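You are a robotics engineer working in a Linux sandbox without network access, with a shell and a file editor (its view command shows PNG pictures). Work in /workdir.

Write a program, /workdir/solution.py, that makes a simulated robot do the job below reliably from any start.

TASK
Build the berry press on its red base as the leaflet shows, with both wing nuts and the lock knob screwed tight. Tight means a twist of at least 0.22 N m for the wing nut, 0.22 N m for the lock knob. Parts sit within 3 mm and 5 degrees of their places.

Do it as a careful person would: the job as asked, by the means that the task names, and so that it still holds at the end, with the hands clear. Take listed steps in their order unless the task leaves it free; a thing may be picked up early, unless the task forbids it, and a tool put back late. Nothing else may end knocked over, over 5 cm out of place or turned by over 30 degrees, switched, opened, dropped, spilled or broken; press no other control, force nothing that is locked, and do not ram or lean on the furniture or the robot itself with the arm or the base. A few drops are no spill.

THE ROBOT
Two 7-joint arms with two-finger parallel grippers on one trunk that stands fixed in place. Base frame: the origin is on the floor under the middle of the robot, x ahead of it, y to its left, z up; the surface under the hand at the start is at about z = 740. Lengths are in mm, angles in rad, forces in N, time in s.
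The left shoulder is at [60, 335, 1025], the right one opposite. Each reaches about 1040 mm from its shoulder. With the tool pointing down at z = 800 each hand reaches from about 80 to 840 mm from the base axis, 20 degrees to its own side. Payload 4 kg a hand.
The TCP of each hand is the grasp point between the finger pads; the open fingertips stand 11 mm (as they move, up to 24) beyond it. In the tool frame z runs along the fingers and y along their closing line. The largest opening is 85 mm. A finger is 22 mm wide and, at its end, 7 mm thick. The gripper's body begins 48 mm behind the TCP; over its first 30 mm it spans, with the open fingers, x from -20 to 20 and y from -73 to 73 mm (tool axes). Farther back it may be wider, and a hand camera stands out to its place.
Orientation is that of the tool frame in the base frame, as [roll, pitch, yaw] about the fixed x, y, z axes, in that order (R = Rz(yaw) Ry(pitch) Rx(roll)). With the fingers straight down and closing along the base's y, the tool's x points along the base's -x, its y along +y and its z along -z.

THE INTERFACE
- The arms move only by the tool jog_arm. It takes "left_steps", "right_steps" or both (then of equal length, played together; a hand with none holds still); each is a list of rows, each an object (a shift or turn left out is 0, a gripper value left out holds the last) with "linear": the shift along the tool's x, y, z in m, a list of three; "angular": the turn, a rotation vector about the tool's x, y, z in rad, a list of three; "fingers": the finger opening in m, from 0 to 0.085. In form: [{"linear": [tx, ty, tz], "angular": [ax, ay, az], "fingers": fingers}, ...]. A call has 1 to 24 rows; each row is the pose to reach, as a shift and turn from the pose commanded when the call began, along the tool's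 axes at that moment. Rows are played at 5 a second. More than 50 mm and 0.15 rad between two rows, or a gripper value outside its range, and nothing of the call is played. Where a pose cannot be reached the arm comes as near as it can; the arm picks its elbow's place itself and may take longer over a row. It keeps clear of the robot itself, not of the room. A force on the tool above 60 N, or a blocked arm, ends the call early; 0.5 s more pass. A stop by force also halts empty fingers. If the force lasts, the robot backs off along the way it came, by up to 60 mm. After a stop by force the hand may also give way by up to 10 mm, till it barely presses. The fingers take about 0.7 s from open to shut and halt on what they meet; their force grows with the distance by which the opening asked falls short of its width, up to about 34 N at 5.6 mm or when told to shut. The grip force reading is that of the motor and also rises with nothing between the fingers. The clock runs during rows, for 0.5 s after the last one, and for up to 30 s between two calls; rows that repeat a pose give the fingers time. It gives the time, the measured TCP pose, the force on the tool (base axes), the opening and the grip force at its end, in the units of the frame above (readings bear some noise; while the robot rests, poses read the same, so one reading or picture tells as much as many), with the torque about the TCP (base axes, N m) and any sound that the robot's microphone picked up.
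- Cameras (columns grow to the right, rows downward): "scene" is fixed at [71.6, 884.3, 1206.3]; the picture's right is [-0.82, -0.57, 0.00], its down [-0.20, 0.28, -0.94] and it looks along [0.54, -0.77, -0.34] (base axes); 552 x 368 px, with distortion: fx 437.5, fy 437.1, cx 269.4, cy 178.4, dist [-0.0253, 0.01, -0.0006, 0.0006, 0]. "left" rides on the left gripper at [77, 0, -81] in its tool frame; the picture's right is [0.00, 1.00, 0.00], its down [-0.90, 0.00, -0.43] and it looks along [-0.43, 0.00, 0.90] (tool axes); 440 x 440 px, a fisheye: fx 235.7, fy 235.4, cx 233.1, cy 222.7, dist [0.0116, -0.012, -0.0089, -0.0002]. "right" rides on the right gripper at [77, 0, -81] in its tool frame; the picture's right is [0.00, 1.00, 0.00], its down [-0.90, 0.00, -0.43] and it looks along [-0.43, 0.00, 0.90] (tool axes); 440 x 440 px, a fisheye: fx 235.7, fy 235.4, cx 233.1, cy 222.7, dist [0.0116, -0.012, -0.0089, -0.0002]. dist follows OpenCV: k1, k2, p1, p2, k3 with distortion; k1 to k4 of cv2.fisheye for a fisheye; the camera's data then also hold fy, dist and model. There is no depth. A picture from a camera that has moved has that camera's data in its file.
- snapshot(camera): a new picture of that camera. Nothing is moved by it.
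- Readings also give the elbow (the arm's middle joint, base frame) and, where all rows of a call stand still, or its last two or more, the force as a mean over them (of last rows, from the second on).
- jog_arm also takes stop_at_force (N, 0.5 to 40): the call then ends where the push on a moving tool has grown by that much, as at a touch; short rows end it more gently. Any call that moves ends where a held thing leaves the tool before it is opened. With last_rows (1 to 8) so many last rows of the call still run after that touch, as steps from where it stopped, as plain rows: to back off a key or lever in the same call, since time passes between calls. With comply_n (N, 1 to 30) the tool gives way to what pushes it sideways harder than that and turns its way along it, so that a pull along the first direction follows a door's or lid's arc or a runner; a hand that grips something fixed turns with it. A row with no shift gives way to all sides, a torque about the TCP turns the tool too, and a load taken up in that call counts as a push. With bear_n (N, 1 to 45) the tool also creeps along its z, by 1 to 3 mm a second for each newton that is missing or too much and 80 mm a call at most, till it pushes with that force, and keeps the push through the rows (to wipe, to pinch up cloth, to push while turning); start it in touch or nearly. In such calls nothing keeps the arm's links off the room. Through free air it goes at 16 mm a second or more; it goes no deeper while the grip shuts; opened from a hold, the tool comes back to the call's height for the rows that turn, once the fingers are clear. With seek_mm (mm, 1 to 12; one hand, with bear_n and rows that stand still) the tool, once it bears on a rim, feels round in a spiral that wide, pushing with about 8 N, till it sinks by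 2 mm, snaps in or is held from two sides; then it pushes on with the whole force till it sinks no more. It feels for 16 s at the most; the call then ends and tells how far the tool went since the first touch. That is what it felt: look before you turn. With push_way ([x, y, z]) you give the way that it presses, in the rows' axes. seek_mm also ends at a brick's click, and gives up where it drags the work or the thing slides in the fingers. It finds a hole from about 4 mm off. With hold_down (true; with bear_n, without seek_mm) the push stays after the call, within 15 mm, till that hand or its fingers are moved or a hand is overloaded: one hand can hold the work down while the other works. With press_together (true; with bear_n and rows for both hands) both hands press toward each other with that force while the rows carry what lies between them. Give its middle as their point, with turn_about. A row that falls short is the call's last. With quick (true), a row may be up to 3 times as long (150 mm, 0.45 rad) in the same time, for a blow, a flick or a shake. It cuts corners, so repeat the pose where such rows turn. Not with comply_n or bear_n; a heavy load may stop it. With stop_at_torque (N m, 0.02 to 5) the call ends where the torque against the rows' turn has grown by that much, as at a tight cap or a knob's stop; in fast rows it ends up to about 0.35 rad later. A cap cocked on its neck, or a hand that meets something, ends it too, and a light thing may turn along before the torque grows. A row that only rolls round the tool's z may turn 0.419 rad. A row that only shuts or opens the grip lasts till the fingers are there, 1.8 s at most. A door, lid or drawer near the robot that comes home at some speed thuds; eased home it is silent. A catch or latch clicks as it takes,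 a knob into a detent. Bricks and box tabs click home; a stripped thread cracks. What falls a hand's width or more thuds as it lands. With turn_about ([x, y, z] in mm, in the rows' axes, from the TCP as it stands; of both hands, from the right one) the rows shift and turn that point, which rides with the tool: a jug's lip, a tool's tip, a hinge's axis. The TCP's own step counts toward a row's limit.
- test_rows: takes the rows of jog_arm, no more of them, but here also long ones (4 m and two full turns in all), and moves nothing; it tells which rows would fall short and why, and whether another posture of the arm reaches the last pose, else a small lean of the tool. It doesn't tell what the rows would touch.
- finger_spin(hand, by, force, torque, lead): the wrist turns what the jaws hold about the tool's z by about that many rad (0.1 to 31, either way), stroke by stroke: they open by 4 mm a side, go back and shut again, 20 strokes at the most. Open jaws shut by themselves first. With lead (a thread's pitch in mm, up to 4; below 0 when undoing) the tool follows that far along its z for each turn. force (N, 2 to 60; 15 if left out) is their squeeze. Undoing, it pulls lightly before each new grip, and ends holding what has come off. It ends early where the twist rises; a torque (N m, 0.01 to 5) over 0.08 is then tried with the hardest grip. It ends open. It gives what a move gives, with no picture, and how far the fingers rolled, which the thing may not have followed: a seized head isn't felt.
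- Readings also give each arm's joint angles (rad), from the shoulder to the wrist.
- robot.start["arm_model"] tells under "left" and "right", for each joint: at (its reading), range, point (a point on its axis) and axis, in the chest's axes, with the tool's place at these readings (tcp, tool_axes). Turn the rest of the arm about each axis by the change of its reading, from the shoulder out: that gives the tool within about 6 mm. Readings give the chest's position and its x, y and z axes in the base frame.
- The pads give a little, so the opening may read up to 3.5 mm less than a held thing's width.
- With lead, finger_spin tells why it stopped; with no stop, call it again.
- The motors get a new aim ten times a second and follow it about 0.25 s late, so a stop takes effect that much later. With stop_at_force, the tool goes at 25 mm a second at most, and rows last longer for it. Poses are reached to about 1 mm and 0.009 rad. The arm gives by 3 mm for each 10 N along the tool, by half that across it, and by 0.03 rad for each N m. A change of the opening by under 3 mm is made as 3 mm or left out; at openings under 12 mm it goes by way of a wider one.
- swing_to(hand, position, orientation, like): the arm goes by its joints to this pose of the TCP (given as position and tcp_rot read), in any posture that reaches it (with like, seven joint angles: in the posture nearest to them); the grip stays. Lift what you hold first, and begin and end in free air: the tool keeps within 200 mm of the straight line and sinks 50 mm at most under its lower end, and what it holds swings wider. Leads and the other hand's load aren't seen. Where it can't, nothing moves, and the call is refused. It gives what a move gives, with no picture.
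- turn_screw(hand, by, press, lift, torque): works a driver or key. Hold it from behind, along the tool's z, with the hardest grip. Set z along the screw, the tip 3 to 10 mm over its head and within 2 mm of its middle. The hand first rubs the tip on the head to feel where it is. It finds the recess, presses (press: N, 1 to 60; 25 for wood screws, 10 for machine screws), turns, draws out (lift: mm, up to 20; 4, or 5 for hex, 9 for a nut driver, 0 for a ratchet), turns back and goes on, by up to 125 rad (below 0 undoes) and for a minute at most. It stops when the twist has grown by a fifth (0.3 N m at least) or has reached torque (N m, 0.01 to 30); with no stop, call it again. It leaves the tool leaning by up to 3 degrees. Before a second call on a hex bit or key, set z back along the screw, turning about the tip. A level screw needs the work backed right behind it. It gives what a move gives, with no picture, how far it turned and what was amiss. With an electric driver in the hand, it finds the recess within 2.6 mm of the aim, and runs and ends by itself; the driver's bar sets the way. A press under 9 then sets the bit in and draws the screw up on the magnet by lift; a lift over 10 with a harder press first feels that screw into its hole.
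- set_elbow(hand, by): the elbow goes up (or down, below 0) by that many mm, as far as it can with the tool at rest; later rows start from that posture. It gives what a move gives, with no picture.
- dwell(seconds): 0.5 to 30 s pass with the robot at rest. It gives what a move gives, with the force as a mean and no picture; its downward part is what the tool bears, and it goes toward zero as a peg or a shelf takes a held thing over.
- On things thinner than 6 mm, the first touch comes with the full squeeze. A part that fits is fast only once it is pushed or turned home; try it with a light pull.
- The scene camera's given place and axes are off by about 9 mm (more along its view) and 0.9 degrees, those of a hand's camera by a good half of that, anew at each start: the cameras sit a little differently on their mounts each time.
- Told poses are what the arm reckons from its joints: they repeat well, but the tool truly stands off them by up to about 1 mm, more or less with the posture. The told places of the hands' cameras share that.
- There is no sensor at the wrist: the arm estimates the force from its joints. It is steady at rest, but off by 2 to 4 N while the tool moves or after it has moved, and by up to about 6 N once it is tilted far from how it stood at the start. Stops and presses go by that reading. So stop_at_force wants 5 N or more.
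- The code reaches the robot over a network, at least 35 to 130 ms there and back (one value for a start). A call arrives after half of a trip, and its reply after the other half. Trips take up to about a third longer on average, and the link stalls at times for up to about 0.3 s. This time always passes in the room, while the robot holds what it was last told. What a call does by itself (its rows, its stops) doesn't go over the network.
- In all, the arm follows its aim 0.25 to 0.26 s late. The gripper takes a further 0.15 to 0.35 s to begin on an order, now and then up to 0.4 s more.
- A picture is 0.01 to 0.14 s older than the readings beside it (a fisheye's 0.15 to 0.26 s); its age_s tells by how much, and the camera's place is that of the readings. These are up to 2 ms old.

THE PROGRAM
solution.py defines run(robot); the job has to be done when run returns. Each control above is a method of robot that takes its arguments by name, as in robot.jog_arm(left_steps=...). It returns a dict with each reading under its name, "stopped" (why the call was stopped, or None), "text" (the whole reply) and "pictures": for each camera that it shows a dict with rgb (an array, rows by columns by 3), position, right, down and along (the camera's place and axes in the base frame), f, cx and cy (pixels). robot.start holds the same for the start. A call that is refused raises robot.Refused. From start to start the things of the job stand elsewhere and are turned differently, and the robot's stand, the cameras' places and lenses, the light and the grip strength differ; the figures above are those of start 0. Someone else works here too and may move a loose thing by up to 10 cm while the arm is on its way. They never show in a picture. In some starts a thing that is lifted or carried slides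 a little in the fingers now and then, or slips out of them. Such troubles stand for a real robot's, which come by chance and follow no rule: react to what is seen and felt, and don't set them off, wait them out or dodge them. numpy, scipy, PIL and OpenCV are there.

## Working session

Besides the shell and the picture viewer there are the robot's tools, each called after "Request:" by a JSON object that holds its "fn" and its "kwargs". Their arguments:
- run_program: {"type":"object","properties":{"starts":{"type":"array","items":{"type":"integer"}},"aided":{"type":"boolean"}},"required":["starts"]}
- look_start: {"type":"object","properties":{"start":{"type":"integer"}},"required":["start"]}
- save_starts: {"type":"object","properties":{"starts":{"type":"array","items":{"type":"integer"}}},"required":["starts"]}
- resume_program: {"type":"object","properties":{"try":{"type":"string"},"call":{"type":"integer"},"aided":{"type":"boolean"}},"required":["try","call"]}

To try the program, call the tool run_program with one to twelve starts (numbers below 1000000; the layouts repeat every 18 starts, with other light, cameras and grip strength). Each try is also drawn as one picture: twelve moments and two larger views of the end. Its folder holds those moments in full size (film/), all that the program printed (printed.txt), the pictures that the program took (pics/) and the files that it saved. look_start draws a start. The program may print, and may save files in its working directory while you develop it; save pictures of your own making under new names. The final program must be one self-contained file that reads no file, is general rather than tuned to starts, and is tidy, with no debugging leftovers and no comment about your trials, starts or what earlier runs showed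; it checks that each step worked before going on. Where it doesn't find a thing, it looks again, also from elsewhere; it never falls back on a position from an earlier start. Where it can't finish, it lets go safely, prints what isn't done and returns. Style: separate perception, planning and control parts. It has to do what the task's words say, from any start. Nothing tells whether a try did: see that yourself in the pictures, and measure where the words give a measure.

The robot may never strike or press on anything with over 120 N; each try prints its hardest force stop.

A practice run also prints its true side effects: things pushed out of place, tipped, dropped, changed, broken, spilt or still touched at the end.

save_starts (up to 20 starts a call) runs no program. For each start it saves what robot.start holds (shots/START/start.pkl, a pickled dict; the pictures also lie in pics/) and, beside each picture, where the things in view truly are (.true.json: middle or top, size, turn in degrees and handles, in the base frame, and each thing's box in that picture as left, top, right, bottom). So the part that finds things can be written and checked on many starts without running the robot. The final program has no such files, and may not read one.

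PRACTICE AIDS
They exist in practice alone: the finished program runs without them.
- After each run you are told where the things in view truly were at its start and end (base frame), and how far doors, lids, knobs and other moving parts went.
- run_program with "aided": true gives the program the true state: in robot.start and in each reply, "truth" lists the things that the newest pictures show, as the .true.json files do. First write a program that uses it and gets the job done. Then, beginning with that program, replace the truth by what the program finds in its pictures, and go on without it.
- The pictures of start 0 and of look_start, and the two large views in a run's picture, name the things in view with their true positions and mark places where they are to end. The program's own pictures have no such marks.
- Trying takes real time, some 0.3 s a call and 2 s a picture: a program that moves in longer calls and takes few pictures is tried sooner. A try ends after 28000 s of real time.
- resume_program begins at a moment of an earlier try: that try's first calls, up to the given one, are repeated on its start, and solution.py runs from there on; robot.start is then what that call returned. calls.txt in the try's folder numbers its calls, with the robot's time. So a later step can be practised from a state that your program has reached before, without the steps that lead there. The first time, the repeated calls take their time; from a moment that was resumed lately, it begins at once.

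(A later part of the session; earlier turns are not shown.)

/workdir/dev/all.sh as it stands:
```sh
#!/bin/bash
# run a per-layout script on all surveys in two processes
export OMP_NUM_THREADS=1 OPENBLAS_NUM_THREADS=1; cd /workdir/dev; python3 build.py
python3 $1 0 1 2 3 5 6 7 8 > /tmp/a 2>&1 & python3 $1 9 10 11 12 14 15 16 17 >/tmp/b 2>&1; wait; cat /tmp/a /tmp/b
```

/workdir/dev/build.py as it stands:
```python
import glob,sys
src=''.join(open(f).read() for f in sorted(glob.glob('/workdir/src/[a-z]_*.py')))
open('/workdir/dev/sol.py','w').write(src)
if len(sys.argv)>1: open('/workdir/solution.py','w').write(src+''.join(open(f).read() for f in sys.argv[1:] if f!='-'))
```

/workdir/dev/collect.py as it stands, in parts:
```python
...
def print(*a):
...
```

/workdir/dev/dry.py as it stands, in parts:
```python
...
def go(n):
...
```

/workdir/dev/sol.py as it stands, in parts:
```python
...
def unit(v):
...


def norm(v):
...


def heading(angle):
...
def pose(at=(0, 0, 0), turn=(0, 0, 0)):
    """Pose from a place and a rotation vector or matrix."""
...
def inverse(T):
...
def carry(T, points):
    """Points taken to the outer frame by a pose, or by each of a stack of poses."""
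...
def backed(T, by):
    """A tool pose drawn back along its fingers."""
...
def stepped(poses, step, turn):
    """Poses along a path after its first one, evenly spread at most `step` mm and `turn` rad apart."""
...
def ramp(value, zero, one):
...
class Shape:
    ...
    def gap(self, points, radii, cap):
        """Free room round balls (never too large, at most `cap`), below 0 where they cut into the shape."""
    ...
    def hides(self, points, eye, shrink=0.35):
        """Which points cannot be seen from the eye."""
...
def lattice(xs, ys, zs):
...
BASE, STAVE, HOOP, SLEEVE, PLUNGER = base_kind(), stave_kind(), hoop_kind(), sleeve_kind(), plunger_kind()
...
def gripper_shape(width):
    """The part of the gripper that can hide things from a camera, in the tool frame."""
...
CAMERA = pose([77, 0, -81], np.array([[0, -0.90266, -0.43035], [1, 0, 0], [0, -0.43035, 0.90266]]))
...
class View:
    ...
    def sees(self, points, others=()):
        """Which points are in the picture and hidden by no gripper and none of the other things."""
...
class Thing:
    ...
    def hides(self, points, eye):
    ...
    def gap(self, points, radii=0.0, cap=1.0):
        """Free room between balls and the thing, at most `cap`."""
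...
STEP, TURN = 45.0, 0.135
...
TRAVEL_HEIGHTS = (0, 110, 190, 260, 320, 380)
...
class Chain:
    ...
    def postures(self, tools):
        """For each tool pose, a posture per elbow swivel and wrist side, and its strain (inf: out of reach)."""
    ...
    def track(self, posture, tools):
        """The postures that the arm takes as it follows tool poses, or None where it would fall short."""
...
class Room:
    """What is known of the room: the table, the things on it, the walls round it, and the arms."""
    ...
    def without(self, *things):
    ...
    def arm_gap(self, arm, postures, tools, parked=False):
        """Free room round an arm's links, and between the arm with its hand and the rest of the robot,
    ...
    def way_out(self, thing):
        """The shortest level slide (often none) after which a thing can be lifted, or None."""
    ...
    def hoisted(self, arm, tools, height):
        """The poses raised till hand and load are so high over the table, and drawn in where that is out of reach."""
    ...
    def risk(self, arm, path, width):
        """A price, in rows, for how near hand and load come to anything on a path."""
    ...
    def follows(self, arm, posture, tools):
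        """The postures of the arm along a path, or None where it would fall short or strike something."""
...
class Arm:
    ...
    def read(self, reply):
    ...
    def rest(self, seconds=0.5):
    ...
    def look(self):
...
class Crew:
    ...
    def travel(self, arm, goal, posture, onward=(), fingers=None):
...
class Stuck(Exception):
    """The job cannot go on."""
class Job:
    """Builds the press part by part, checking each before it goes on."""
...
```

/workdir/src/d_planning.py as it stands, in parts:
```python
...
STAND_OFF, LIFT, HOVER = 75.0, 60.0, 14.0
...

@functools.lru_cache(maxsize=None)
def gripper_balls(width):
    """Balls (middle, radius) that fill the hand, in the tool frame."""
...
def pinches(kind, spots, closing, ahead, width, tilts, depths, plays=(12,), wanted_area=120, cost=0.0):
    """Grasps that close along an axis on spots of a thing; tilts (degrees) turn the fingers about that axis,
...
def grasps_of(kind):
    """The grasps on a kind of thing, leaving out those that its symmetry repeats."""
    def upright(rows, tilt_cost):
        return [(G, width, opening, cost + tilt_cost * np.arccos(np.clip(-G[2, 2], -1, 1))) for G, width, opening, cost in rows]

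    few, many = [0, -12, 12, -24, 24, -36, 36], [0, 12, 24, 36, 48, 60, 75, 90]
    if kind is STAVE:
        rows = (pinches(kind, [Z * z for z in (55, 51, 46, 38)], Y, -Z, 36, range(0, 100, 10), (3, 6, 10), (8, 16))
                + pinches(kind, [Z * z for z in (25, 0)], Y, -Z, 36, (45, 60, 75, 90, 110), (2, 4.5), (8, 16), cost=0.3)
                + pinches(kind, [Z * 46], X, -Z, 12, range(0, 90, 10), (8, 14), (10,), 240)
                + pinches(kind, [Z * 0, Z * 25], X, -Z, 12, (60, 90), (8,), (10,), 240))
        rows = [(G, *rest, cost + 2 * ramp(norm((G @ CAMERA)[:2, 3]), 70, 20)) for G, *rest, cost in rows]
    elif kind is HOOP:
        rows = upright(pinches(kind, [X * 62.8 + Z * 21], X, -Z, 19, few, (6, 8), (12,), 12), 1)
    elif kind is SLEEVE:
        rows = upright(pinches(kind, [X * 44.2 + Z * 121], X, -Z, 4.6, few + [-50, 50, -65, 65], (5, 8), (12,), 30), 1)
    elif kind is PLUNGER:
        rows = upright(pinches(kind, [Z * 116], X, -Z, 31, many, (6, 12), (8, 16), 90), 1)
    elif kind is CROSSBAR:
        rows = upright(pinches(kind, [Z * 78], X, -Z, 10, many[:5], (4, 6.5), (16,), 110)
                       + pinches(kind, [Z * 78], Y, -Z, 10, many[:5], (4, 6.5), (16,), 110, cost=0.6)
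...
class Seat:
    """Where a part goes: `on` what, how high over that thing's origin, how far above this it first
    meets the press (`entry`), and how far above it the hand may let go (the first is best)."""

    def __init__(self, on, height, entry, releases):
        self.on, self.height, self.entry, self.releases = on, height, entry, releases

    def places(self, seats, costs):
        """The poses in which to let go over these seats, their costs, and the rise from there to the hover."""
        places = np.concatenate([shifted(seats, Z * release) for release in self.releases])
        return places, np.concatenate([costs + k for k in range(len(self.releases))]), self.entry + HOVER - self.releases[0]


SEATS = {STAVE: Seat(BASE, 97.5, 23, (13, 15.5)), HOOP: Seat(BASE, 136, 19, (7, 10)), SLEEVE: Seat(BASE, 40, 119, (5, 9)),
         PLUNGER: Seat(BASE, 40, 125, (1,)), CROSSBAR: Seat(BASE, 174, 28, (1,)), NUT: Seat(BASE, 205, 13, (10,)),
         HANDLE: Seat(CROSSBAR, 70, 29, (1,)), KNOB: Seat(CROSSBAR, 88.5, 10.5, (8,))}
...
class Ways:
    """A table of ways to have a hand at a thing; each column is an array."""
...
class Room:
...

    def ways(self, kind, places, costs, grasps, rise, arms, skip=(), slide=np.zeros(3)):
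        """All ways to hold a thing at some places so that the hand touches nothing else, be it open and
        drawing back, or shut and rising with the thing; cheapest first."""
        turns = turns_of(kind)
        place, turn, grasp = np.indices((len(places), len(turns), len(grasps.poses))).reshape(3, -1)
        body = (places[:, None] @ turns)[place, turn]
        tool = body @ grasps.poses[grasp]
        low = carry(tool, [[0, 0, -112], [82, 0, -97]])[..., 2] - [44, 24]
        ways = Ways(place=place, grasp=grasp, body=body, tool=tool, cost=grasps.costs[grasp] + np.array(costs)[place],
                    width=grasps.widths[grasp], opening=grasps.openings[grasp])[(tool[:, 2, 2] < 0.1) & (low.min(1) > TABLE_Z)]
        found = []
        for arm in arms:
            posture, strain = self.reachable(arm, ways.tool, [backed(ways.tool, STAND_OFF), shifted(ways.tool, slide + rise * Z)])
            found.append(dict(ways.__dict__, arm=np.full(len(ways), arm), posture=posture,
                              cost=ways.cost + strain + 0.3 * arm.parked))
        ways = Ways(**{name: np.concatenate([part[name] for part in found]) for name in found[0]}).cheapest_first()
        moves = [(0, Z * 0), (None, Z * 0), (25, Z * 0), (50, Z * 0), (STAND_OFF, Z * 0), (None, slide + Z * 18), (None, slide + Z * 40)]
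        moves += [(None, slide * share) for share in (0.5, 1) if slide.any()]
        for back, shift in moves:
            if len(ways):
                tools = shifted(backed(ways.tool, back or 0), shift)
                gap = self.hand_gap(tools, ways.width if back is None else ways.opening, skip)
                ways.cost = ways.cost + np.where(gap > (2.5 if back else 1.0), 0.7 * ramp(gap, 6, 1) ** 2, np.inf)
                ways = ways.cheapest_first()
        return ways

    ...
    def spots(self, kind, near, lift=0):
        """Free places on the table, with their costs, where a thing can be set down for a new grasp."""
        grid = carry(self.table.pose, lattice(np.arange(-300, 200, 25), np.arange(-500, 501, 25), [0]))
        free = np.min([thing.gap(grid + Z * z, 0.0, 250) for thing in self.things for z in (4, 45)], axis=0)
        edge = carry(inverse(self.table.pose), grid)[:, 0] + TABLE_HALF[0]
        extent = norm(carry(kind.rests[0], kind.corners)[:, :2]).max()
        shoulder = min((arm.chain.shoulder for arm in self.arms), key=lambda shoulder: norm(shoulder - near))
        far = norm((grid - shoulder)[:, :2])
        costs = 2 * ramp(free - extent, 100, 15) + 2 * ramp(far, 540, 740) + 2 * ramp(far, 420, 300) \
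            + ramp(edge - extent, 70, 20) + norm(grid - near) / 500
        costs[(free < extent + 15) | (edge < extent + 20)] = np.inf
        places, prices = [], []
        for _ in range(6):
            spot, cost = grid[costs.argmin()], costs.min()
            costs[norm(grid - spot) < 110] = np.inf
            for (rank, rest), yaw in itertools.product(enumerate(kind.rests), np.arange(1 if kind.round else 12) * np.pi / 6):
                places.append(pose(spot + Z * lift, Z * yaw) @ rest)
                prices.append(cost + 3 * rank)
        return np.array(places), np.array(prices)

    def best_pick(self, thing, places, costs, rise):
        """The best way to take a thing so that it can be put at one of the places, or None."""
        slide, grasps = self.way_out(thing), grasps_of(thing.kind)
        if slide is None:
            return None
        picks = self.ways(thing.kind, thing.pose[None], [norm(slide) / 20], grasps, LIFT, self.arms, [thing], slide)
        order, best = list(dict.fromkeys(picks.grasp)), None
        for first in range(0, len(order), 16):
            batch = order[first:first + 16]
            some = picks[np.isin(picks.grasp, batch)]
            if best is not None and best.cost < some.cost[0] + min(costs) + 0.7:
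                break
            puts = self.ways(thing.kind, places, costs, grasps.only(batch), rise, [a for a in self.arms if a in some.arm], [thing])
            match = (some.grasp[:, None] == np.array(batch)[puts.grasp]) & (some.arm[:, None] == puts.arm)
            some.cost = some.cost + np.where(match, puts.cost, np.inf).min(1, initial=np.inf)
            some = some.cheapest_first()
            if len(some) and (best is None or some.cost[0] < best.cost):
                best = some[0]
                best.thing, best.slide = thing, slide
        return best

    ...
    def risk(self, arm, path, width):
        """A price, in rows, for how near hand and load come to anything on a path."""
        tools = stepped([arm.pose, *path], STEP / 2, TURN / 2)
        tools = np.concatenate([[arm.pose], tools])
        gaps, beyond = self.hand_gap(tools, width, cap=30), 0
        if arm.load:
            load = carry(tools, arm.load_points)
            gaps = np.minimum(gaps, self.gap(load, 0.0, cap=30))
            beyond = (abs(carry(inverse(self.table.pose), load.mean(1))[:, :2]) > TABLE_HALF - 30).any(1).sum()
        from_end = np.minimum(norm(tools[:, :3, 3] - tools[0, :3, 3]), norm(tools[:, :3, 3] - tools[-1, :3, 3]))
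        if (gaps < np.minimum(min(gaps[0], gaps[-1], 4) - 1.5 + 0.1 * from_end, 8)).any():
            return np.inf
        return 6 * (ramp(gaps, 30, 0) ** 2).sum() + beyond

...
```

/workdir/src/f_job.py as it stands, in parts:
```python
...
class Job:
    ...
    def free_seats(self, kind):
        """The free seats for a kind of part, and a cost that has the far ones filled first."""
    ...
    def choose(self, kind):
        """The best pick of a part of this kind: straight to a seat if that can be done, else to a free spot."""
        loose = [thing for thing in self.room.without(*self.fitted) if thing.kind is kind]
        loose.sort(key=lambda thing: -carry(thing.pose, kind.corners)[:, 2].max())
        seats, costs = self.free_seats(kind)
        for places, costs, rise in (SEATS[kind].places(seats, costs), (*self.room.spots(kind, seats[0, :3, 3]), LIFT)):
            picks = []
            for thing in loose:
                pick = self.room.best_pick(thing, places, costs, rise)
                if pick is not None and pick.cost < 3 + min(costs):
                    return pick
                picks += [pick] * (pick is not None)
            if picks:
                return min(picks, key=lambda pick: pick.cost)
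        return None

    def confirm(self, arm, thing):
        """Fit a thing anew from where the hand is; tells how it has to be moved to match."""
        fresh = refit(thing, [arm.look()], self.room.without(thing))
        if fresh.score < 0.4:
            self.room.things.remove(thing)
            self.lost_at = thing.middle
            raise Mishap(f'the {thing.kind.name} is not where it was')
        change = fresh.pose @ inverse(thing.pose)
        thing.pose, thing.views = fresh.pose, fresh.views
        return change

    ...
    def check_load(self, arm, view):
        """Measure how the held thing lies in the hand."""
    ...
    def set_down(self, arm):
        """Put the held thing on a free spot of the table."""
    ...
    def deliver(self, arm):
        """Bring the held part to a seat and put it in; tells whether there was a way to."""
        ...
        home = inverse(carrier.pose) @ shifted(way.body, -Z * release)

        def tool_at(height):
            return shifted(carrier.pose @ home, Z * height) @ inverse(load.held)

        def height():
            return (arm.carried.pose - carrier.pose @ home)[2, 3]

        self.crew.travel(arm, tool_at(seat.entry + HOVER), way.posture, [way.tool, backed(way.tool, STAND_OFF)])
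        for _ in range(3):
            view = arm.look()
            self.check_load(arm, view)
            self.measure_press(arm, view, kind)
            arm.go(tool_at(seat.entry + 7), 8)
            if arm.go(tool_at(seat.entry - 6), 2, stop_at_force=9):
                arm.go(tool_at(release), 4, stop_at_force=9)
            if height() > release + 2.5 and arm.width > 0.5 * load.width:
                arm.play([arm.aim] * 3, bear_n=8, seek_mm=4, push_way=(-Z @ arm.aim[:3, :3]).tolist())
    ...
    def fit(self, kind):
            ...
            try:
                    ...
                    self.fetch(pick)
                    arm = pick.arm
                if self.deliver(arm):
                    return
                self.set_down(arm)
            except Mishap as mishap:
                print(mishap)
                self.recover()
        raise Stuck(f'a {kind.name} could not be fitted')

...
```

```bash
cd /workdir && python3 - <<'E'
p='/workdir/src/d_planning.py'; s=open(p).read()
s=s.replace('''        rows = [(G, *rest, cost + 2 * ramp(norm((G @ CAMERA)[:2, 3]), 70, 20)) for G, *rest, cost in rows]
''','''        foot = lattice([-6, 6], [-18, 18], [-50, -65, -80])
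        rows = [(G, width, opening, cost + 1.5 * (1 - in_sight(carry(inverse(G), foot), width).mean())
                 + 2 * ramp(norm((G @ CAMERA)[:2, 3]), 70, 20)) for G, width, opening, cost in rows]
''')
s=s.replace('''@functools.lru_cache(maxsize=None)
def grasps_of(kind):''','''def in_sight(points, width):
    """Which points, given in the tool frame, the hand's camera sees."""
    return (unit(points - CAMERA[:3, 3]) @ CAMERA[:3, 2] > 0.66) & ~gripper_shape(width).hides(points, CAMERA[:3, 3])


@functools.lru_cache(maxsize=None)
def grasps_of(kind):''')
s=s.replace('''        ways = Ways(place=place, grasp=grasp, body=body, tool=tool, cost=grasps.costs[grasp] + np.array(costs)[place],
''','''        cost = grasps.costs[grasp] / 2 + np.array(costs)[place] + np.arccos(np.clip(-tool[:, 2, 2], -1, 1)) ** 2
        ways = Ways(place=place, grasp=grasp, body=body, tool=tool, cost=cost,
''')
open(p,'w').write(s)
E
python3 dev/build.py; cd dev; for s in 0 1 14 15; do python3 t11.py $s; done
```

```text
NOROUTE left [582.87 415.67 829.38] [573.41  66.02 899.03] [-0.22  0.75 -0.1   1.5   0.09  0.9   1.49] [-0.15  1.28 -0.42  2.25  0.71 -1.57  0.54]
0 15 inf 60.0
[ 30.  30.   9.  -7. -10.  -8.  -3.  12.  15.  -1.  -6.  -8.  -8.  -6.  -7.   3.  10.  30.  30.] [ 30.  19.  -8. -11. -10.  -9.  -8. -10.  -8.  -1.  -8.  -6.  -9.  -5.  -7.   6.  -6.   7.  30.]
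110 16 inf 60.0
190 20 inf 60.0
260 23 inf None
[30. 30. 30. 30. 30. 30. 30. 30. 30. 30. 30. 30. 30. 30. 30. 30. 30. 30. 30. 30. 30. 30. 27.  3. 10. 30. 30.] [30. 30. 30. 30. 30. 30. 30. 30. 30. 30. 30. 30. 30. 30. 30. 30. 30. 30. 30. 30. 30. 13.  6.  6. -6.  7. 30.]
320 26 inf None
380 28 inf None
NOROUTE left [575.88 566.11 829.44] [572.67 -41.79 929.46] [-0.35  0.77  0.28  1.48 -0.46  0.88 -1.77] [ 1.27  1.34  0.46  0.87  0.85  1.55 -2.12]
0 19 inf 3.5583287999405115
[ 30.  30.  30.  30.  25.  26.  30.  30.  30.  30.  30.  30.  30.  -6. -18. -25. -16.  -9.  -1.  20.  10.  30.  30.] [30. 30. 19.  6. -1. -3. -3. -0. -1. -1. -1. -0. -0. -0. 11. -0. -5. -9.  3.  6. -5.  9. 30.]
110 21 inf 2.3248837833952507
190 24 inf -25.36460111900749
260 28 inf -39.487841917798434
[30. 30. 30. 30. 30. 30. 30. 30. 30. 30. 30. 30. 30. 30. 30. 30. 30. 30. 30. 30. 30. 30. 30. 30. 30. 30. 30. 30. 20. 10. 30. 30.] [30. 30. 30. 30. 30. 30. 30. 30. 30. 30. 30. 30. 30. 30. 30. 30. 30. 30. 30. 30. 30. 30. 30. 30. 30. 30. 13.  6.  6. -5.  9. 30.]
320 30 inf None
380 33 inf None
NOROUTE left [737.97 336.52 830.14] [583.22 -34.92 900.9 ] [-0.01  1.09 -0.    0.73  0.01  1.32  2.49] [ 0.13  1.25 -0.43  2.12  0.46 -1.56 -2.68]
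0 40 inf None
[ 30.  30.  30.  30.  25.  11.   4.   2.  -0.  -2.   1.   4.   5.   6.   8.   8.   8.   6.   7.   5.   2.  -4.  -8. -11.  -6.  -4.  -1.   2.   1.  -6. -12. -12. -16. -13. -10. -11. -13.  -9.  -9.
  -6.   3.   9.  30.  30.] [ 30.  17.   1. -10.  -8.  -4.  -4.  -2.  -0.  -0.  -0.  -0.  -4.  -0.  -0.   0.  -0.   0.  -0.  -1.  -5.  -3.  -0.   5.   2.   4.   7.  13.  10.  -2.  -3.  -8.  -5.  -6.  -7.  -7.  -6.  -9.  -8.
  -6.   6.  -6.   7.  30.]
110 42 inf None
190 45 inf None
260 48 inf None
[30. 30. 30. 30. 30. 30. 30. 30. 30. 30. 30. 30. 30. 30. 30. 30. 30. 30. 30. 30. 30. 30. 30. 30. 30. 30. 30. 30. 30. 30. 30. 30. 30. 30. 30. 30. 30. 30. 30. 30. 30. 30. 30. 30. 30. 30. 30. 27.  3.
  9. 30. 30.] [30. 30. 30. 30. 30. 30. 30. 30. 30. 30. 30. 30. 30. 30. 30. 30. 30. 30. 30. 30. 30. 30. 30. 30. 30. 30. 30. 30. 30. 30. 30. 30. 30. 30. 30. 30. 30. 30. 30. 30. 30. 30. 30. 30. 30. 30. 14.  5.  6.
 -6.  7. 30.]
320 51 inf None
380 54 inf 60.0
NOROUTE left [578.44 469.07 828.53] [570.39 -34.22 928.92] [-0.38  0.75 -0.02  1.51 -0.21  0.88 -1.54] [ 1.28  1.32  0.46  0.93  0.86  1.52 -2.15]
0 17 inf 6.3797665583944365
[ 30.  30.  30.  30.  30.  28.  30.  30.  16. -17. -26. -29. -18. -28. -12.  -7.   5.  19.  10.  30.  30.] [30. 18.  9. -2. -1. -0. -0. -1. -1. -1. -0. -6. -5. -8. -7. -8.  1.  6. -6.  9. 30.]
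110 19 inf 5.540810610213583
190 22 inf -19.925841221969605
260 25 inf -32.87900526658564
[30. 30. 30. 30. 30. 30. 30. 30. 30. 30. 30. 30. 30. 30. 30. 30. 30. 30. 30. 30. 30. 30. 30. 30. 30. 19. 10. 30. 30.] [30. 30. 30. 30. 30. 30. 30. 30. 30. 30. 30. 30. 30. 30. 30. 30. 30. 30. 30. 30. 30. 30. 30. 14.  6.  6. -6.  9. 30.]
320 28 inf None
380 31 inf None
```

```bash
cd /workdir && python3 - <<'E'
p='/workdir/src/d_planning.py'; s=open(p).read()
a=s.index("        rows = (pinches(kind, [Z * z for z in (55, 51, 46, 38)]"); b=s.index("        foot = lattice(")
s=s[:a]+'''        rows = (pinches(kind, [Z * 55], Y, -Z, 36, range(0, 40, 10), (6, 9, 14), (7, 14))
                + pinches(kind, [Z * 46], X, -Z, 12, range(0, 90, 10), (8, 14), (10,), 240)
                + pinches(kind, [Z * 0, Z * 25], X, -Z, 12, (60, 90), (8,), (10,), 240))
        for tilt in (20, 30, 38, 45, 52, 60, 70, 80, 90):
            corner = 11 * heading(np.radians(tilt))
            spots = [X * (corner[0] - 4.2) + Z * (corner[1] + lowest) for lowest in (46, 42, 37, 31, 24, 10, -11)]
            rows += pinches(kind, spots, Y, -Z, 36, [tilt], [0], (7, 14))
'''+s[b:]
s=s.replace('''    meets the press (`entry`), and how far above it the hand may let go (the first is best)."""

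    def __init__(self, on, height, entry, releases):
        self.on, self.height, self.entry, self.releases = on, height, entry, releases
''','''    meets the press (`entry`) and is clear of it all round, and where the hand may let go (the first is best)."""

    def __init__(self, on, height, entry, releases, clear=None):
        self.on, self.height, self.entry, self.releases = on, height, entry, releases
        self.clear = clear or entry + HOVER
''')
s=s.replace("self.entry + HOVER - self.releases[0]","self.clear - self.releases[0]").replace("Seat(BASE, 97.5, 23, (13, 15.5))","Seat(BASE, 97.5, 23, (13, 15.5), 128)")
s=s.replace('''        from_end = np.minimum(norm(tools[:, :3, 3] - tools[0, :3, 3]), norm(tools[:, :3, 3] - tools[-1, :3, 3]))
        if (gaps < np.minimum(min(gaps[0], gaps[-1], 4) - 1.5 + 0.1 * from_end, 8)).any():
''','''        needed = [min(gaps[end], 4) - 1.5 + 6 * ramp(norm((tools - tools[end])[:, :3, 3]), 30, 130) for end in (0, -1)]
        if (gaps < np.minimum(*needed)).any():
''')
open(p,'w').write(s)
p='/workdir/src/f_job.py'; s=open(p).read()
s=s.replace('''        self.crew.travel(arm, tool_at(seat.entry + HOVER), way.posture, [way.tool, backed(way.tool, STAND_OFF)])
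''','''        self.crew.travel(arm, tool_at(seat.clear), way.posture, [way.tool, backed(way.tool, STAND_OFF)])
        if seat.clear > seat.entry + HOVER:
            self.check_load(arm, arm.look())
            arm.go(tool_at(seat.clear))
            arm.go(tool_at(seat.entry + HOVER), stop_at_force=9)
''')
open(p,'w').write(s)
E
dev/all.sh dry.py 2>&1 | uniq -c | cut -c1-520
```

```text
      1 0 shots 10 survey 36s total 454s cpu 35 swings 8 short 0 stave:l20/w36/c0.9>20 stave:l24/w36/c2.1>70 stave:l52/w36/c2.6>38 stave:l30/w36/c3.0>60 stave:r10/w36/c4.2>80 stave:l38/w36/c4.9>52 stave:l10/w36/c6.5/slide20>10T stave:l20/w36/c3.8>20T stave:l20/w36/c4.0>20T stave:l20/w36/c4.0>20T stave:l20/w36/c4.0>20T stave:l20/w36/c4.0>20T stave:l20/w36/c4.0>20T stave:l20/w36/c4.0>20T stave:l20/w36/c4.0>20T stave:l20/w36/c4.0>20T STUCK a stave could not be fitted
      1 no free route
      1 1 shots 9 survey 33s total 419s cpu 39 swings 5 short 0 stave:l21/w36/c2.7>70 stave:r37/w36/c2.5>52 stave:r60/w36/c2.7 stave:r20/w36/c2.9>70 stave:l38/w36/c3.6>52 stave:l60/w36/c3.4>30 stave:l0/w36/c3.3>0T stave:l20/w36/c4.4>20T stave:l30/w36/c5.1>30T stave:l30/w36/c5.1>30T stave:l10/w36/c4.8>10T stave:l30/w36/c5.3>30T stave:l10/w36/c5.2>10T stave:l30/w36/c5.3>30T stave:l10/w36/c5.2>10T stave:l30/w36/c5.3>30T STUCK a stave could not be fitted
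      2 no free route
      1 2 shots 10 survey 36s total 508s cpu 32 swings 12 short 0 stave:l61/w36/c2.6>30 stave:l20/w36/c2.2>70 stave:l52/w36/c2.4 stave:l60/w36/c2.5>30 stave:l30/w36/c3.0 stave:l30/w36/c2.9>60 stave:l60/w36/c3.5>30 stave:l0/w36/c2.6>0T stave:r30/w36/c3.1>60 stave:l0/w36/c3.1>0T stave:r0/w36/c2.9>0T stave:r0/w36/c2.6>0T stave:r0/w36/c2.6>0T stave:r0/w36/c2.6>0T stave:r0/w36/c2.6>0T stave:r0/w36/c2.6>0T stave:r0/w36/c2.6>0T stave:r0/w36/c2.6>0T stave:r0/w36/c2.6>0T STUCK a stave could not be fitted
      1 3 shots 10 survey 34s total 549s cpu 25 swings 12 short 0 stave:l20/w36/c2.6>70 stave:l30/w36/c2.2>60 stave:l20/w36/c2.6>70 stave:r20/w36/c5.9/slide40>70 stave:l11/w36/c14.4>10T stave:l30/w36/c5.0>60 STUCK a stave could not be fitted
      1 5 shots 10 survey 35s total 462s cpu 39 swings 10 short 0 stave:l21/w36/c2.5>60 stave:r20/w36/c2.9>70 stave:r20/w36/c2.9>70 stave:l38/w36/c4.1>52 stave:r45/w36/c4.9>45 stave:l45/w36/c6.3>45 stave:l10/w36/c3.9>10T stave:l10/w36/c4.7>10T stave:l10/w36/c4.3>10T stave:l10/w36/c4.3>10T stave:l10/w36/c4.4>10T stave:l10/w36/c4.4>10T stave:l10/w36/c4.4>10T stave:l10/w36/c4.4>10T stave:l10/w36/c4.4>10T stave:l10/w36/c4.4>10T STUCK a stave could not be fitted
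      1 6 shots 10 survey 33s total 387s cpu 21 swings 0 short 0 stave:l20/w36/c1.3>20 stave:l3/w36/c2.3>70 stave:l52/w36/c1.8>30 stave:l30/w36/c3.3>60 stave:r45/w36/c4.0>45 stave:l30/w36/c5.2>30T stave:l30/w36/c4.3>30T stave:l30/w36/c4.3>30T stave:l30/w36/c4.3>30T stave:l30/w36/c4.3>30T stave:l30/w36/c4.3>30T stave:l30/w36/c4.3>30T stave:l30/w36/c4.3>30T stave:l30/w36/c4.3>30T stave:l30/w36/c4.3>30T STUCK a stave could not be fitted
     12 no free route
      1 7 shots 10 survey 44s total 204s cpu 13 swings 8 short 0 stave:r20/w36/c1.9>70 stave:l20/w36/c2.8>70 stave:l22/w36/c2.8>60 stave:l30/w12/c2.8>60 stave:l20/w36/c3.4 STUCK a stave could not be fitted
      1 no free route
      1 8 shots 9 survey 34s total 409s cpu 21 swings 2 short 0 stave:l20/w36/c0.9>20 stave:l10/w36/c0.5>10 stave:l9/w36/c2.8>80 stave:l30/w36/c2.4 stave:l20/w36/c3.1>70 stave:l20/w36/c3.8>70 stave:l9/w36/c4.4>10T stave:l10/w36/c3.8>10T stave:l38/w36/c5.0>38T stave:l10/w36/c3.8>10T stave:l38/w36/c5.3>38T stave:l10/w36/c4.0>10T stave:l38/w36/c5.3>38T stave:l10/w36/c4.0>10T stave:l38/w36/c5.3>38T stave:l10/w36/c4.0>10T STUCK a stave could not be fitted
      1 no free route
      1 9 shots 10 survey 36s total 420s cpu 28 swings 11 short 0 stave:l20/w36/c1.0>20 stave:l30/w36/c2.0>60 stave:l20/w36/c2.2>70 stave:l38/w36/c3.1>52 stave:l30/w36/c3.2>60 stave:l30/w36/c4.1>30T stave:l0/w36/c3.3>0T stave:l0/w36/c3.3>0T stave:l0/w36/c3.3>0T stave:l0/w36/c3.3>0T stave:l0/w36/c3.3>0T stave:l0/w36/c3.3>0T stave:l0/w36/c3.3>0T stave:l0/w36/c3.3>0T stave:l0/w36/c3.3>0T STUCK a stave could not be fitted
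     10 no free route
      1 10 shots 9 survey 33s total 142s cpu 8 swings 0 short 0 stave:r40/w12/c1.5>40 stave:r10/w36/c2.7>80 stave:r30/w36/c2.2>60 stave:r38/w36/c4.2 STUCK a stave could not be fitted
     10 no free route
      1 11 shots 10 survey 33s total 176s cpu 21 swings 3 short 0 stave:l27/w36/c1.7>38 stave:l30/w36/c2.4>60 stave:l20/w36/c2.6>70 stave:l30/w36/c2.9>60 stave:r45/w36/c5.3 stave:r45/w36/c6.6 stave:r45/w36/c7.7 stave:r45/w36/c9.6 stave:r45/w36/c10.7 stave:r45/w36/c12.6 stave:r45/w36/c13.7 stave:r45/w36/c15.6 stave:r45/w36/c16.7 stave:r45/w36/c18.6 STUCK a stave could not be fitted
      1 12 shots 10 survey 36s total 524s cpu 22 swings 7 short 0 stave:l25/w36/c2.6>60 stave:l52/w36/c2.4>38 stave:l30/w36/c2.4>60 stave:l0/w36/c5.8>90 stave:l21/w36/c4.3>70 STUCK a stave could not be fitted
     13 no free route
      1 14 shots 10 survey 34s total 305s cpu 23 swings 7 short 0 stave:r30/w36/c1.9>60 stave:r60/w36/c2.2 stave:l20/w36/c2.8>70 stave:l30/w36/c2.5>60 stave:r20/w36/c2.9>70 stave:l30/w36/c4.3>60 stave:l0/w36/c4.5 stave:l0/w36/c4.9 stave:l0/w36/c3.7>0T stave:r30/w36/c4.0>60 stave:l0/w36/c8.1 STUCK a stave could not be fitted
      1 15 shots 9 survey 32s total 1264s cpu 36 swings 4 short 0 stave:l20/w12/c1.3>20 stave:l20/w36/c2.8>70 stave:l38/w36/c2.2>52 stave:l60/w36/c2.6>30 stave:l30/w36/c3.3>60 STUCK a stave could not be fitted
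     10 no free route
      1 16 shots 9 survey 30s total 145s cpu 10 swings 0 short 0 stave:l30/w36/c2.2>60 stave:l60/w36/c2.2>30 stave:l30/w36/c2.4>60 stave:l38/w36/c3.3 STUCK a stave could not be fitted
     10 no free route
      1 17 shots 10 survey 33s total 90s cpu 9 swings 3 short 0 stave:r30/w36/c1.8>60 stave:r10/w36/c3.0 STUCK a stave could not be fitted
```

```bash
cd /workdir && python3 - <<'E'
p='/workdir/src/d_planning.py'; s=open(p).read()
s=s.replace('''            for (rank, rest), yaw in itertools.product(enumerate(kind.rests), np.arange(1 if kind.round else 12) * np.pi / 6):
                places.append(pose(spot + Z * lift, Z * yaw) @ rest)
                prices.append(cost + 3 * rank)
''','''            for rest, yaw in itertools.product(kind.rests, np.arange(1 if kind.round else 12) * np.pi / 6):
                places.append(pose(spot + Z * lift, Z * yaw) @ rest)
                prices.append(cost + 6 * (rest[2, 2] < 0.99))
''')
s=s.replace("extent = norm(carry(kind.rests[0], kind.corners)[:, :2]).max()","extent = max(norm(kind.corners[:, :2]).max(), 0.7 * kind.radius)")
s=s.replace('''    def ways(self, kind, places, costs, grasps, rise, arms, skip=(), slide=np.zeros(3)):''','''    def ways(self, kind, places, costs, grasps, rise, arms, skip=(), slide=np.zeros(3), margin=1.0):''')
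s=s.replace("np.where(gap > (2.5 if back else 1.0), 0.7","np.where(gap > (2.5 if back else margin), 0.7")
s=s.replace("[a for a in self.arms if a in some.arm], [thing])","[arm for arm in self.arms if arm in some.arm],\n                             [thing], margin=2.5)")
open(p,'w').write(s)
p='/workdir/src/f_job.py'; s=open(p).read()
a=s.index("        seats, costs = self.free_seats(kind)\n        for places"); b=s.index("    def confirm(")
s=s[:a]+'''        seats, costs = self.free_seats(kind)
        picks = []
        for direct, places in ((True, SEATS[kind].places(seats, costs)), (False, (*self.room.spots(kind, seats[0, :3, 3]), LIFT))):
            for thing in loose:
                if all(pick.cost > (3 if direct else 5.5) for pick in picks):
                    pick = self.room.best_pick(thing, *places)
                    if pick:
                        pick.direct = direct
                        pick.cost += 0 if direct else 1.5 + 4 * (abs(thing.pose[2, 2]) > 0.95) - min(places[1])
                        picks.append(pick)
        return min(picks, key=lambda pick: pick.cost, default=None)

'''+s[b:]
s=s.replace('''                    arm = pick.arm
                if self.deliver(arm):
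                    return
                self.set_down(arm)
''','''                    arm = pick.arm
                    if not pick.direct:
                        self.set_down(arm)
                        continue
                if self.deliver(arm):
                    return
                self.set_down(arm)
''')
open(p,'w').write(s)
E
dev/all.sh dry.py 2>&1 | uniq -c | sed 's/stave://g; s/w36\///g' | cut -c1-520
```

```text
      1 0 shots 10 survey 36s total 642s cpu 21 swings 11 short 0 l20/c0.9>20 l24/c2.1>70 l52/c2.6>38 l30/c3.0>60 r20/c4.4>70 l38/c5.3>52 l10/c7.2/slide20>80T l10/w12/c0.7>10 STUCK a stave could not be fitted
      1 no free route
      1 1 shots 9 survey 33s total 647s cpu 42 swings 9 short 0 l21/c2.7>70 r37/c2.5>52 r60/c2.7 r20/c2.9>70 l38/c3.6>52 l60/c3.4>30 l20/c3.5>70T l10/w12/c0.8>10 l20/c3.6>70T l20/w12/c0.9>20 STUCK a stave could not be fitted
      3 no free route
      1 2 shots 10 survey 36s total 689s cpu 35 swings 14 short 0 l61/c2.6>30 l20/c2.2>70 l52/c2.4 l60/c2.5>30 l30/c3.0 l30/c2.9>60 l60/c3.5>30 l20/c3.4 l20/c3.5>70T r20/w12/c1.5>20 l20/c4.0>70T r20/c1.5>20 STUCK a stave could not be fitted
      1 3 shots 10 survey 34s total 560s cpu 37 swings 12 short 0 l20/c2.6>70 l30/c2.2>60 l20/c2.6>70 r20/c5.9/slide40>70 l11/c7.9>80T r10/w12/c1.1>10 STUCK a stave could not be fitted
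     10 no free route
      1 5 shots 10 survey 35s total 238s cpu 17 swings 5 short 0 l21/c2.5>60 r20/c2.9>70 r20/c2.9>70 r52/c4.3>38 l52/c4.4>38 l45/c5.4 STUCK a stave could not be fitted
      1 6 shots 10 survey 33s total 618s cpu 23 swings 0 short 0 l20/c1.3>20 l3/c2.3>70 l52/c1.8>30 l30/c3.3>60 r45/c4.3>45 l38/c4.1>52T r10/w12/c1.5>10 r43/c5.9>38T r30/w12/c1.4>30 STUCK a stave could not be fitted
     12 no free route
      1 7 shots 10 survey 44s total 204s cpu 15 swings 8 short 0 r20/c1.9>70 l20/c2.8>70 l22/c2.8>60 l30/w12/c2.8>60 l20/c3.4 STUCK a stave could not be fitted
      1 no free route
      1 8 shots 9 survey 34s total 641s cpu 25 swings 0 short 0 l20/c0.9>20 l10/c0.5>10 l9/c2.8>80 l30/c2.4 l20/c3.1>70 l20/c4.0>70 l9/c4.4>80T l20/w12/c0.6>20 l38/c3.3>52T l30/w12/c1.6>30 STUCK a stave could not be fitted
      1 no free route
      1 9 shots 10 survey 36s total 1249s cpu 44 swings 11 short 0 l20/c1.0>20 l30/c2.0>60 l20/c2.2>70 l38/c3.1>52 l30/c3.2>60 l52/c3.6>38T l10/w12/c1.2>10 STUCK a stave could not be fitted
     10 no free route
      1 10 shots 9 survey 33s total 142s cpu 8 swings 0 short 0 r40/w12/c1.5>40 r10/c2.7>80 r30/c2.2>60 r38/c4.2 STUCK a stave could not be fitted
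      1 no free route
      1 11 shots 10 survey 33s total 662s cpu 31 swings 3 short 0 l27/c1.7>38 l30/c2.4>60 l20/c2.6>70 l30/c2.9>60 r45/c5.4 l20/c5.0>70T r20/w12/c1.2>20 l20/c4.0>70T r10/w12/c1.3>10 l20/c4.4>70T r30/w12/c2.0>30 STUCK a stave could not be fitted
      1 /workdir/dev/sol.py:1590: UserWarning: Gimbal lock detected. Setting third angle to zero since it is not possible to uniquely determine all angles.
      1   if not (arm.play(before, fingers) and all(arm.swing(*stop) for stop in swings) and arm.play(after, fingers)):
      1 /workdir/dev/sol.py:1547: UserWarning: Gimbal lock detected. Setting third angle to zero since it is not possible to uniquely determine all angles.
      1   self.read(self.robot.swing_to(hand=self.side, position=goal[:3, 3].tolist(), orientation=angles.tolist(),
      1 /workdir/dev/sol.py:1527: UserWarning: Gimbal lock detected. Setting third angle to zero since it is not possible to uniquely determine all angles.
      1   self.read(self.robot.jog_arm(**{f'{self.side}_steps': rows}, **options))
      2 no free route
      1 12 shots 10 survey 36s total 566s cpu 24 swings 13 short 0 l25/c2.6>60 l52/c2.4>38 l30/c2.4>60 l10/c4.8>90T l10/w12/c0.9 l10/w12/c0.9>10 l30/c3.1>60 STUCK a stave could not be fitted
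     11 no free route
      1 14 shots 10 survey 34s total 331s cpu 27 swings 13 short 0 r30/c1.9>60 r60/c2.2 l20/c2.8>70 l30/c2.5>60 r20/c2.9>70 l30/c4.7>60 l20/c3.4>70T r10/w12/c1.0>10 l0/c6.1>90T r0/w12/c1.2 r0/w12/c1.2 r0/w12/c1.2 r0/w12/c1.2 r0/w12/c1.2 r0/w12/c1.2 r0/w12/c1.2 r0/w12/c1.2 r0/w12/c1.2 STUCK a stave could not be fitted
      1 15 shots 9 survey 32s total 1264s cpu 44 swings 4 short 0 l20/w12/c1.3>20 l20/c2.8>70 l38/c2.2>52 l60/c2.6>30 l30/c3.3>60 STUCK a stave could not be fitted
     10 no free route
      1 16 shots 9 survey 30s total 145s cpu 10 swings 0 short 0 l30/c2.2>60 l60/c2.2>30 l30/c2.4>60 l38/c3.3 STUCK a stave could not be fitted
     10 no free route
      1 17 shots 10 survey 33s total 90s cpu 9 swings 3 short 0 r30/c1.8>60 r10/c3.0 STUCK a stave could not be fitted
```

```bash
cd /workdir/dev && cat > t11.py <<'E'
from dry import *
orr=Room.route
def route(s,arm,goal,posture,onward,width):
    r=orr(s,arm,goal,posture,onward,width)
    if r is None:
        print('NOROUTE',arm.side,arm.pose[:3,3],arm.pose[:3,2],goal[:3,3],goal[:3,2],arm.posture,posture,bool(arm.load))
        on=stepped([goal,*onward],STEP,TURN) if len(onward) else []
        arc=arm.chain.arc(arm.posture,posture,arm.pose,goal)
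        o=[]
        for h in TRAVEL_HEIGHTS:
            p=stepped([arm.pose,*s.hoisted(arm,arc,h),goal],STEP,TURN); T=np.array([arm.pose,*p,*on]); Q=arm.chain.track(arm.posture,T)
            o.append((h,round(float(s.risk(arm,p,width))) if np.isfinite(s.risk(arm,p,width)) else 'inf',None if Q is None else round(s.arm_gap(arm,Q,T).min())))
        print('  ',o)
        Q=arm.chain.track(posture,[goal,*on]); print('   onward alone',None if Q is None else s.arm_gap(arm,Q,np.array([goal,*on])).round())
        for h in TRAVEL_HEIGHTS[2:5]:
            first,last=s.hoisted(arm,np.array([arm.pose,goal]),h); up,down=stepped([arm.pose,first],STEP,TURN),stepped([last,goal],STEP,TURN)
            before=s.follows(arm,arm.posture,[arm.pose,*up]); op,st=(x[0] for x in arm.chain.postures(last[None])); there=op[(norm(op-posture)+np.where(np.isfinite(st),0,9)).argmin()]
            print('   swing',h,before is not None,there,s.follows(arm,there,[last,*down,*on]) is not None,end=' ')
            if before is not None:
                arc=arm.chain.arc(before[-1],there,first,last); print(s.risk(arm,[*up,*arc,*down],width),s.arm_gap(arm,np.linspace(before[-1],there,len(arc)),arc).min().round())
            else: print()
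        raise Stuck('route')
    return r
if os.environ.get('R'): Room.route=route
oc=Job.choose
def choose(s,kind):
    p=oc(s,kind)
    if p is None:
        for t in s.room.without(*s.fitted):
            if t.kind is kind:
                sl=s.room.way_out(t); w=s.room.ways(kind,t.pose[None],[0],grasps_of(kind),LIFT,s.arms,[t],sl) if sl is not None else []
                print('NOPICK',t.middle,t.pose[:3,2],t.pose[:3,0],'slide',sl,'ways',len(w),'near',[(o.kind.name,round(o.gap(carry(t.pose,kind.skin),0,20).min())) for o in s.room.without(t) if o.gap(carry(t.pose,kind.skin),0,20).min()<20])
        raise Stuck('pick')
    return p
Job.choose=choose
for n in map(int,sys.argv[1:]): go(n)
E
export OMP_NUM_THREADS=1; (python3 t11.py 0 1 2 3 6 8 2>&1 | cut -c1-230 | grep -v shots > /tmp/a &  python3 t11.py 9 11 12 15 2>&1 | cut -c1-230 | grep -v shots >/tmp/b;  R=1 python3 t11.py 5 7 10 16 17 2>&1 | grep -v shots | cut -c1-230 >>/tmp/b; wait); cat /tmp/a /tmp/b
```

```text
NOPICK [822.99 217.15 745.52] [-0.03  1.    0.  ] [ 0.01  0.   -1.  ] slide [0. 0. 0.] ways 0 near []
no free route
NOPICK [465.04 454.66 746.1 ] [0.77 0.64 0.  ] [-0.04  0.06 -1.  ] slide [0. 0. 0.] ways 0 near []
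no free route
no free route
no free route
NOPICK [831.43 390.16 745.66] [-0.03  1.    0.01] [ 0.    0.01 -1.  ] slide [0. 0. 0.] ways 0 near []
NOPICK [752.97  46.   746.08] [ 0.74  0.67 -0.  ] [-0.  0. -1.] slide [0. 0. 0.] ways 0 near [('base', 6)]
NOPICK [658.68 134.78 751.45] [0.98 0.18 0.04] [-0.    0.2  -0.98] slide [0. 0. 0.] ways 0 near [('rack', 1)]
NOPICK [739.47 -47.37 746.36] [-0.99  0.16  0.  ] [-0.    0.02 -1.  ] slide [40.  0.  0.] ways 0 near [('base', 19)]
NOPICK [829.94 160.96 745.03] [1.   0.08 0.02] [ 0.01  0.06 -1.  ] slide [0. 0. 0.] ways 0 near [('rack', 5)]
no free route
NOPICK [841.66 -82.92 745.43] [-0.14  0.99 -0.  ] [ 0. -0. -1.] slide [0. 0. 0.] ways 0 near []
no free route
NOPICK [575.84 547.01 748.26] [ 1.   -0.02 -0.  ] [-0.    0.17 -0.98] slide [0. 0. 0.] ways 0 near []
no free route
NOPICK [657.51 319.42 751.8 ] [-0.7   0.71  0.  ] [-0.21 -0.21 -0.95] slide [0. 0. 0.] ways 0 near [('rack', 0), ('lock knob', 1)]
/workdir/dev/sol.py:1590: UserWarning: Gimbal lock detected. Setting third angle to zero since it is not possible to uniquely determine all angles.
  if not (arm.play(before, fingers) and all(arm.swing(*stop) for stop in swings) and arm.play(after, fingers)):
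/workdir/dev/sol.py:1547: UserWarning: Gimbal lock detected. Setting third angle to zero since it is not possible to uniquely determine all angles.
  self.read(self.robot.swing_to(hand=self.side, position=goal[:3, 3].tolist(), orientation=angles.tolist(),
/workdir/dev/sol.py:1527: UserWarning: Gimbal lock detected. Setting third angle to zero since it is not possible to uniquely determine all angles.
  self.read(self.robot.jog_arm(**{f'{self.side}_steps': rows}, **options))
no free route
no free route
NOPICK [850.19 500.97 745.84] [-0.13  0.99 -0.  ] [ 0.  0. -1.] slide [0. 0. 0.] ways 0 near [('stave', 5)]
NOPICK [780.75 482.8  751.1 ] [-0.7   0.72 -0.  ] [-0.19 -0.18 -0.96] slide [0. 0. 0.] ways 0 near [('rack', 0), ('stave', 6)]
NOPICK [712.4  211.81 745.5 ] [0.51 0.86 0.  ] [ 0.01 -0.01 -1.  ] slide [67.18 67.18  0.  ] ways 0 near [('base', 15)]
NOPICK [646.32 164.39 744.75] [-0.97 -0.25 -0.01] [ 0.03 -0.08 -1.  ] slide [-18.48   7.65   0.  ] ways 0 near [('rack', 13), ('base', 18)]
NOPICK [803.35 190.49 744.11] [0.49 0.87 0.01] [ 0.04 -0.01 -1.  ] slide [0. 0. 0.] ways 0 near []
NOROUTE left [660.98 115.27 828.88] [ 0.71  0.02 -0.71] [ 610.19  -29.37 1026.76] [ 0.71 -0.03 -0.71] [0.68 0.78 0.23 1.89 2.21 0.31 0.39] [ 0.82  0.68  0.    1.68  1.3   0.54 -1.85] True
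   [(0, 'inf', 60), (110, 'inf', 60), (190, 3, None), (260, 3, None), (320, 3, None), (380, 3, None)]
   onward alone [60. 60. 60. 38. 60. 60.]
   swing 190 False [ 0.82  0.49  0.    1.5   0.85  0.72 -1.31] True 
   swing 260 False [ 0.82  0.44  0.    1.35  0.71  0.86 -1.11] True 
   swing 320 False [ 0.82  0.42  0.    1.19  0.62  1.01 -0.97] True 
NOROUTE left [733.48 225.07 849.52] [ 0.37  0.03 -0.93] [569.72  14.19 997.55] [ 0.61  0.61 -0.5 ] [ 0.35  0.83  0.29  1.34 -0.19  0.63  0.37] [ 1.01  1.04 -0.    1.23  1.03  1.4   0.86] True
   [(0, 'inf', -4), (110, 'inf', -4), (190, 2, -4), (260, 0, -4), (320, 0, -4), (380, 0, -4)]
   onward alone [59. 60. 60. 60. 60. 55.]
   swing 190 True [1.01 0.85 0.   1.15 1.01 1.54 1.09] False inf 31.0
   swing 260 True [1.01 0.79 0.   1.04 1.01 1.63 1.24] False 0.0632424004697202 34.0
   swing 320 True [ 1.01  0.76 -0.    0.9   1.03  1.72  1.38] False 0.0632424004697202 46.0
NOROUTE right [ 752.43 -531.8   829.27] [ 0.53  0.32 -0.79] [ 490.04 -448.72 1019.41] [-0.54 -0.57 -0.62] [-0.85  1.14 -0.78  1.18  0.17  0.63  1.01] [0.36 1.   0.54 1.23 0.23 1.61 0.85] True
   [(0, 'inf', 60), (110, 4, None), (190, 1, None), (260, 1, None), (320, 1, None), (380, 1, None)]
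   onward alone [60. 60. 60. 60. 60. 60.]
   swing 190 True [0.36 0.85 0.58 1.07 0.31 1.87 1.  ] True inf 60.0
   swing 260 True [0.34 0.8  0.58 0.92 0.37 2.03 1.1 ] False 1.1582155363505233 60.0
   swing 320 True [0.29 0.79 0.56 0.72 0.45 2.18 1.22] False 1.1582155363505233 60.0
NOROUTE left [566.17 690.59 829.43] [ 0.51 -0.34 -0.79] [ 534.01  395.9  1019.42] [-0.41  0.67 -0.62] [-1.23  1.03 -0.6   1.31 -0.21  0.84  1.63] [0.48 1.04 0.53 1.14 0.27 1.61 0.91] True
   [(0, 'inf', 60), (110, 'inf', 60), (190, 5, None), (260, 1, None), (320, 1, None), (380, 1, None)]
   onward alone [60. 60. 60. 60. 60. 60.]
   swing 190 True [0.47 0.89 0.56 0.97 0.35 1.86 1.07] True inf 60.0
   swing 260 True [0.44 0.85 0.56 0.81 0.41 2.02 1.18] False inf 60.0
   swing 320 True [0.39 0.85 0.53 0.59 0.49 2.19 1.31] False 1.3960319848620457 60.0
NOROUTE right [696.59  12.88 830.75] [ 0.17  0.06 -0.98] [483.26  42.85 970.55] [ 0.72 -0.67 -0.17] [ 0.23  1.24 -1.03  0.79 -2.09 -1.3   2.29] [1.44 1.34 0.45 1.1  0.78 1.5  0.83] True
   [(0, 'inf', None), (110, 18, None), (190, 19, None), (260, 19, None), (320, 19, None), (380, 22, None)]
   onward alone [ 42.  44.  23.   8.  -8. -23.]
   swing 190 True [1.47 1.11 0.51 1.15 0.83 1.56 1.  ] False inf -28.0
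   swing 260 True [1.48 1.01 0.53 1.12 0.87 1.61 1.11] False 18.946693446814052 -56.0
   swing 320 True [1.48 0.94 0.55 1.06 0.9  1.66 1.23] False 1.3971848411260168 -74.0
```

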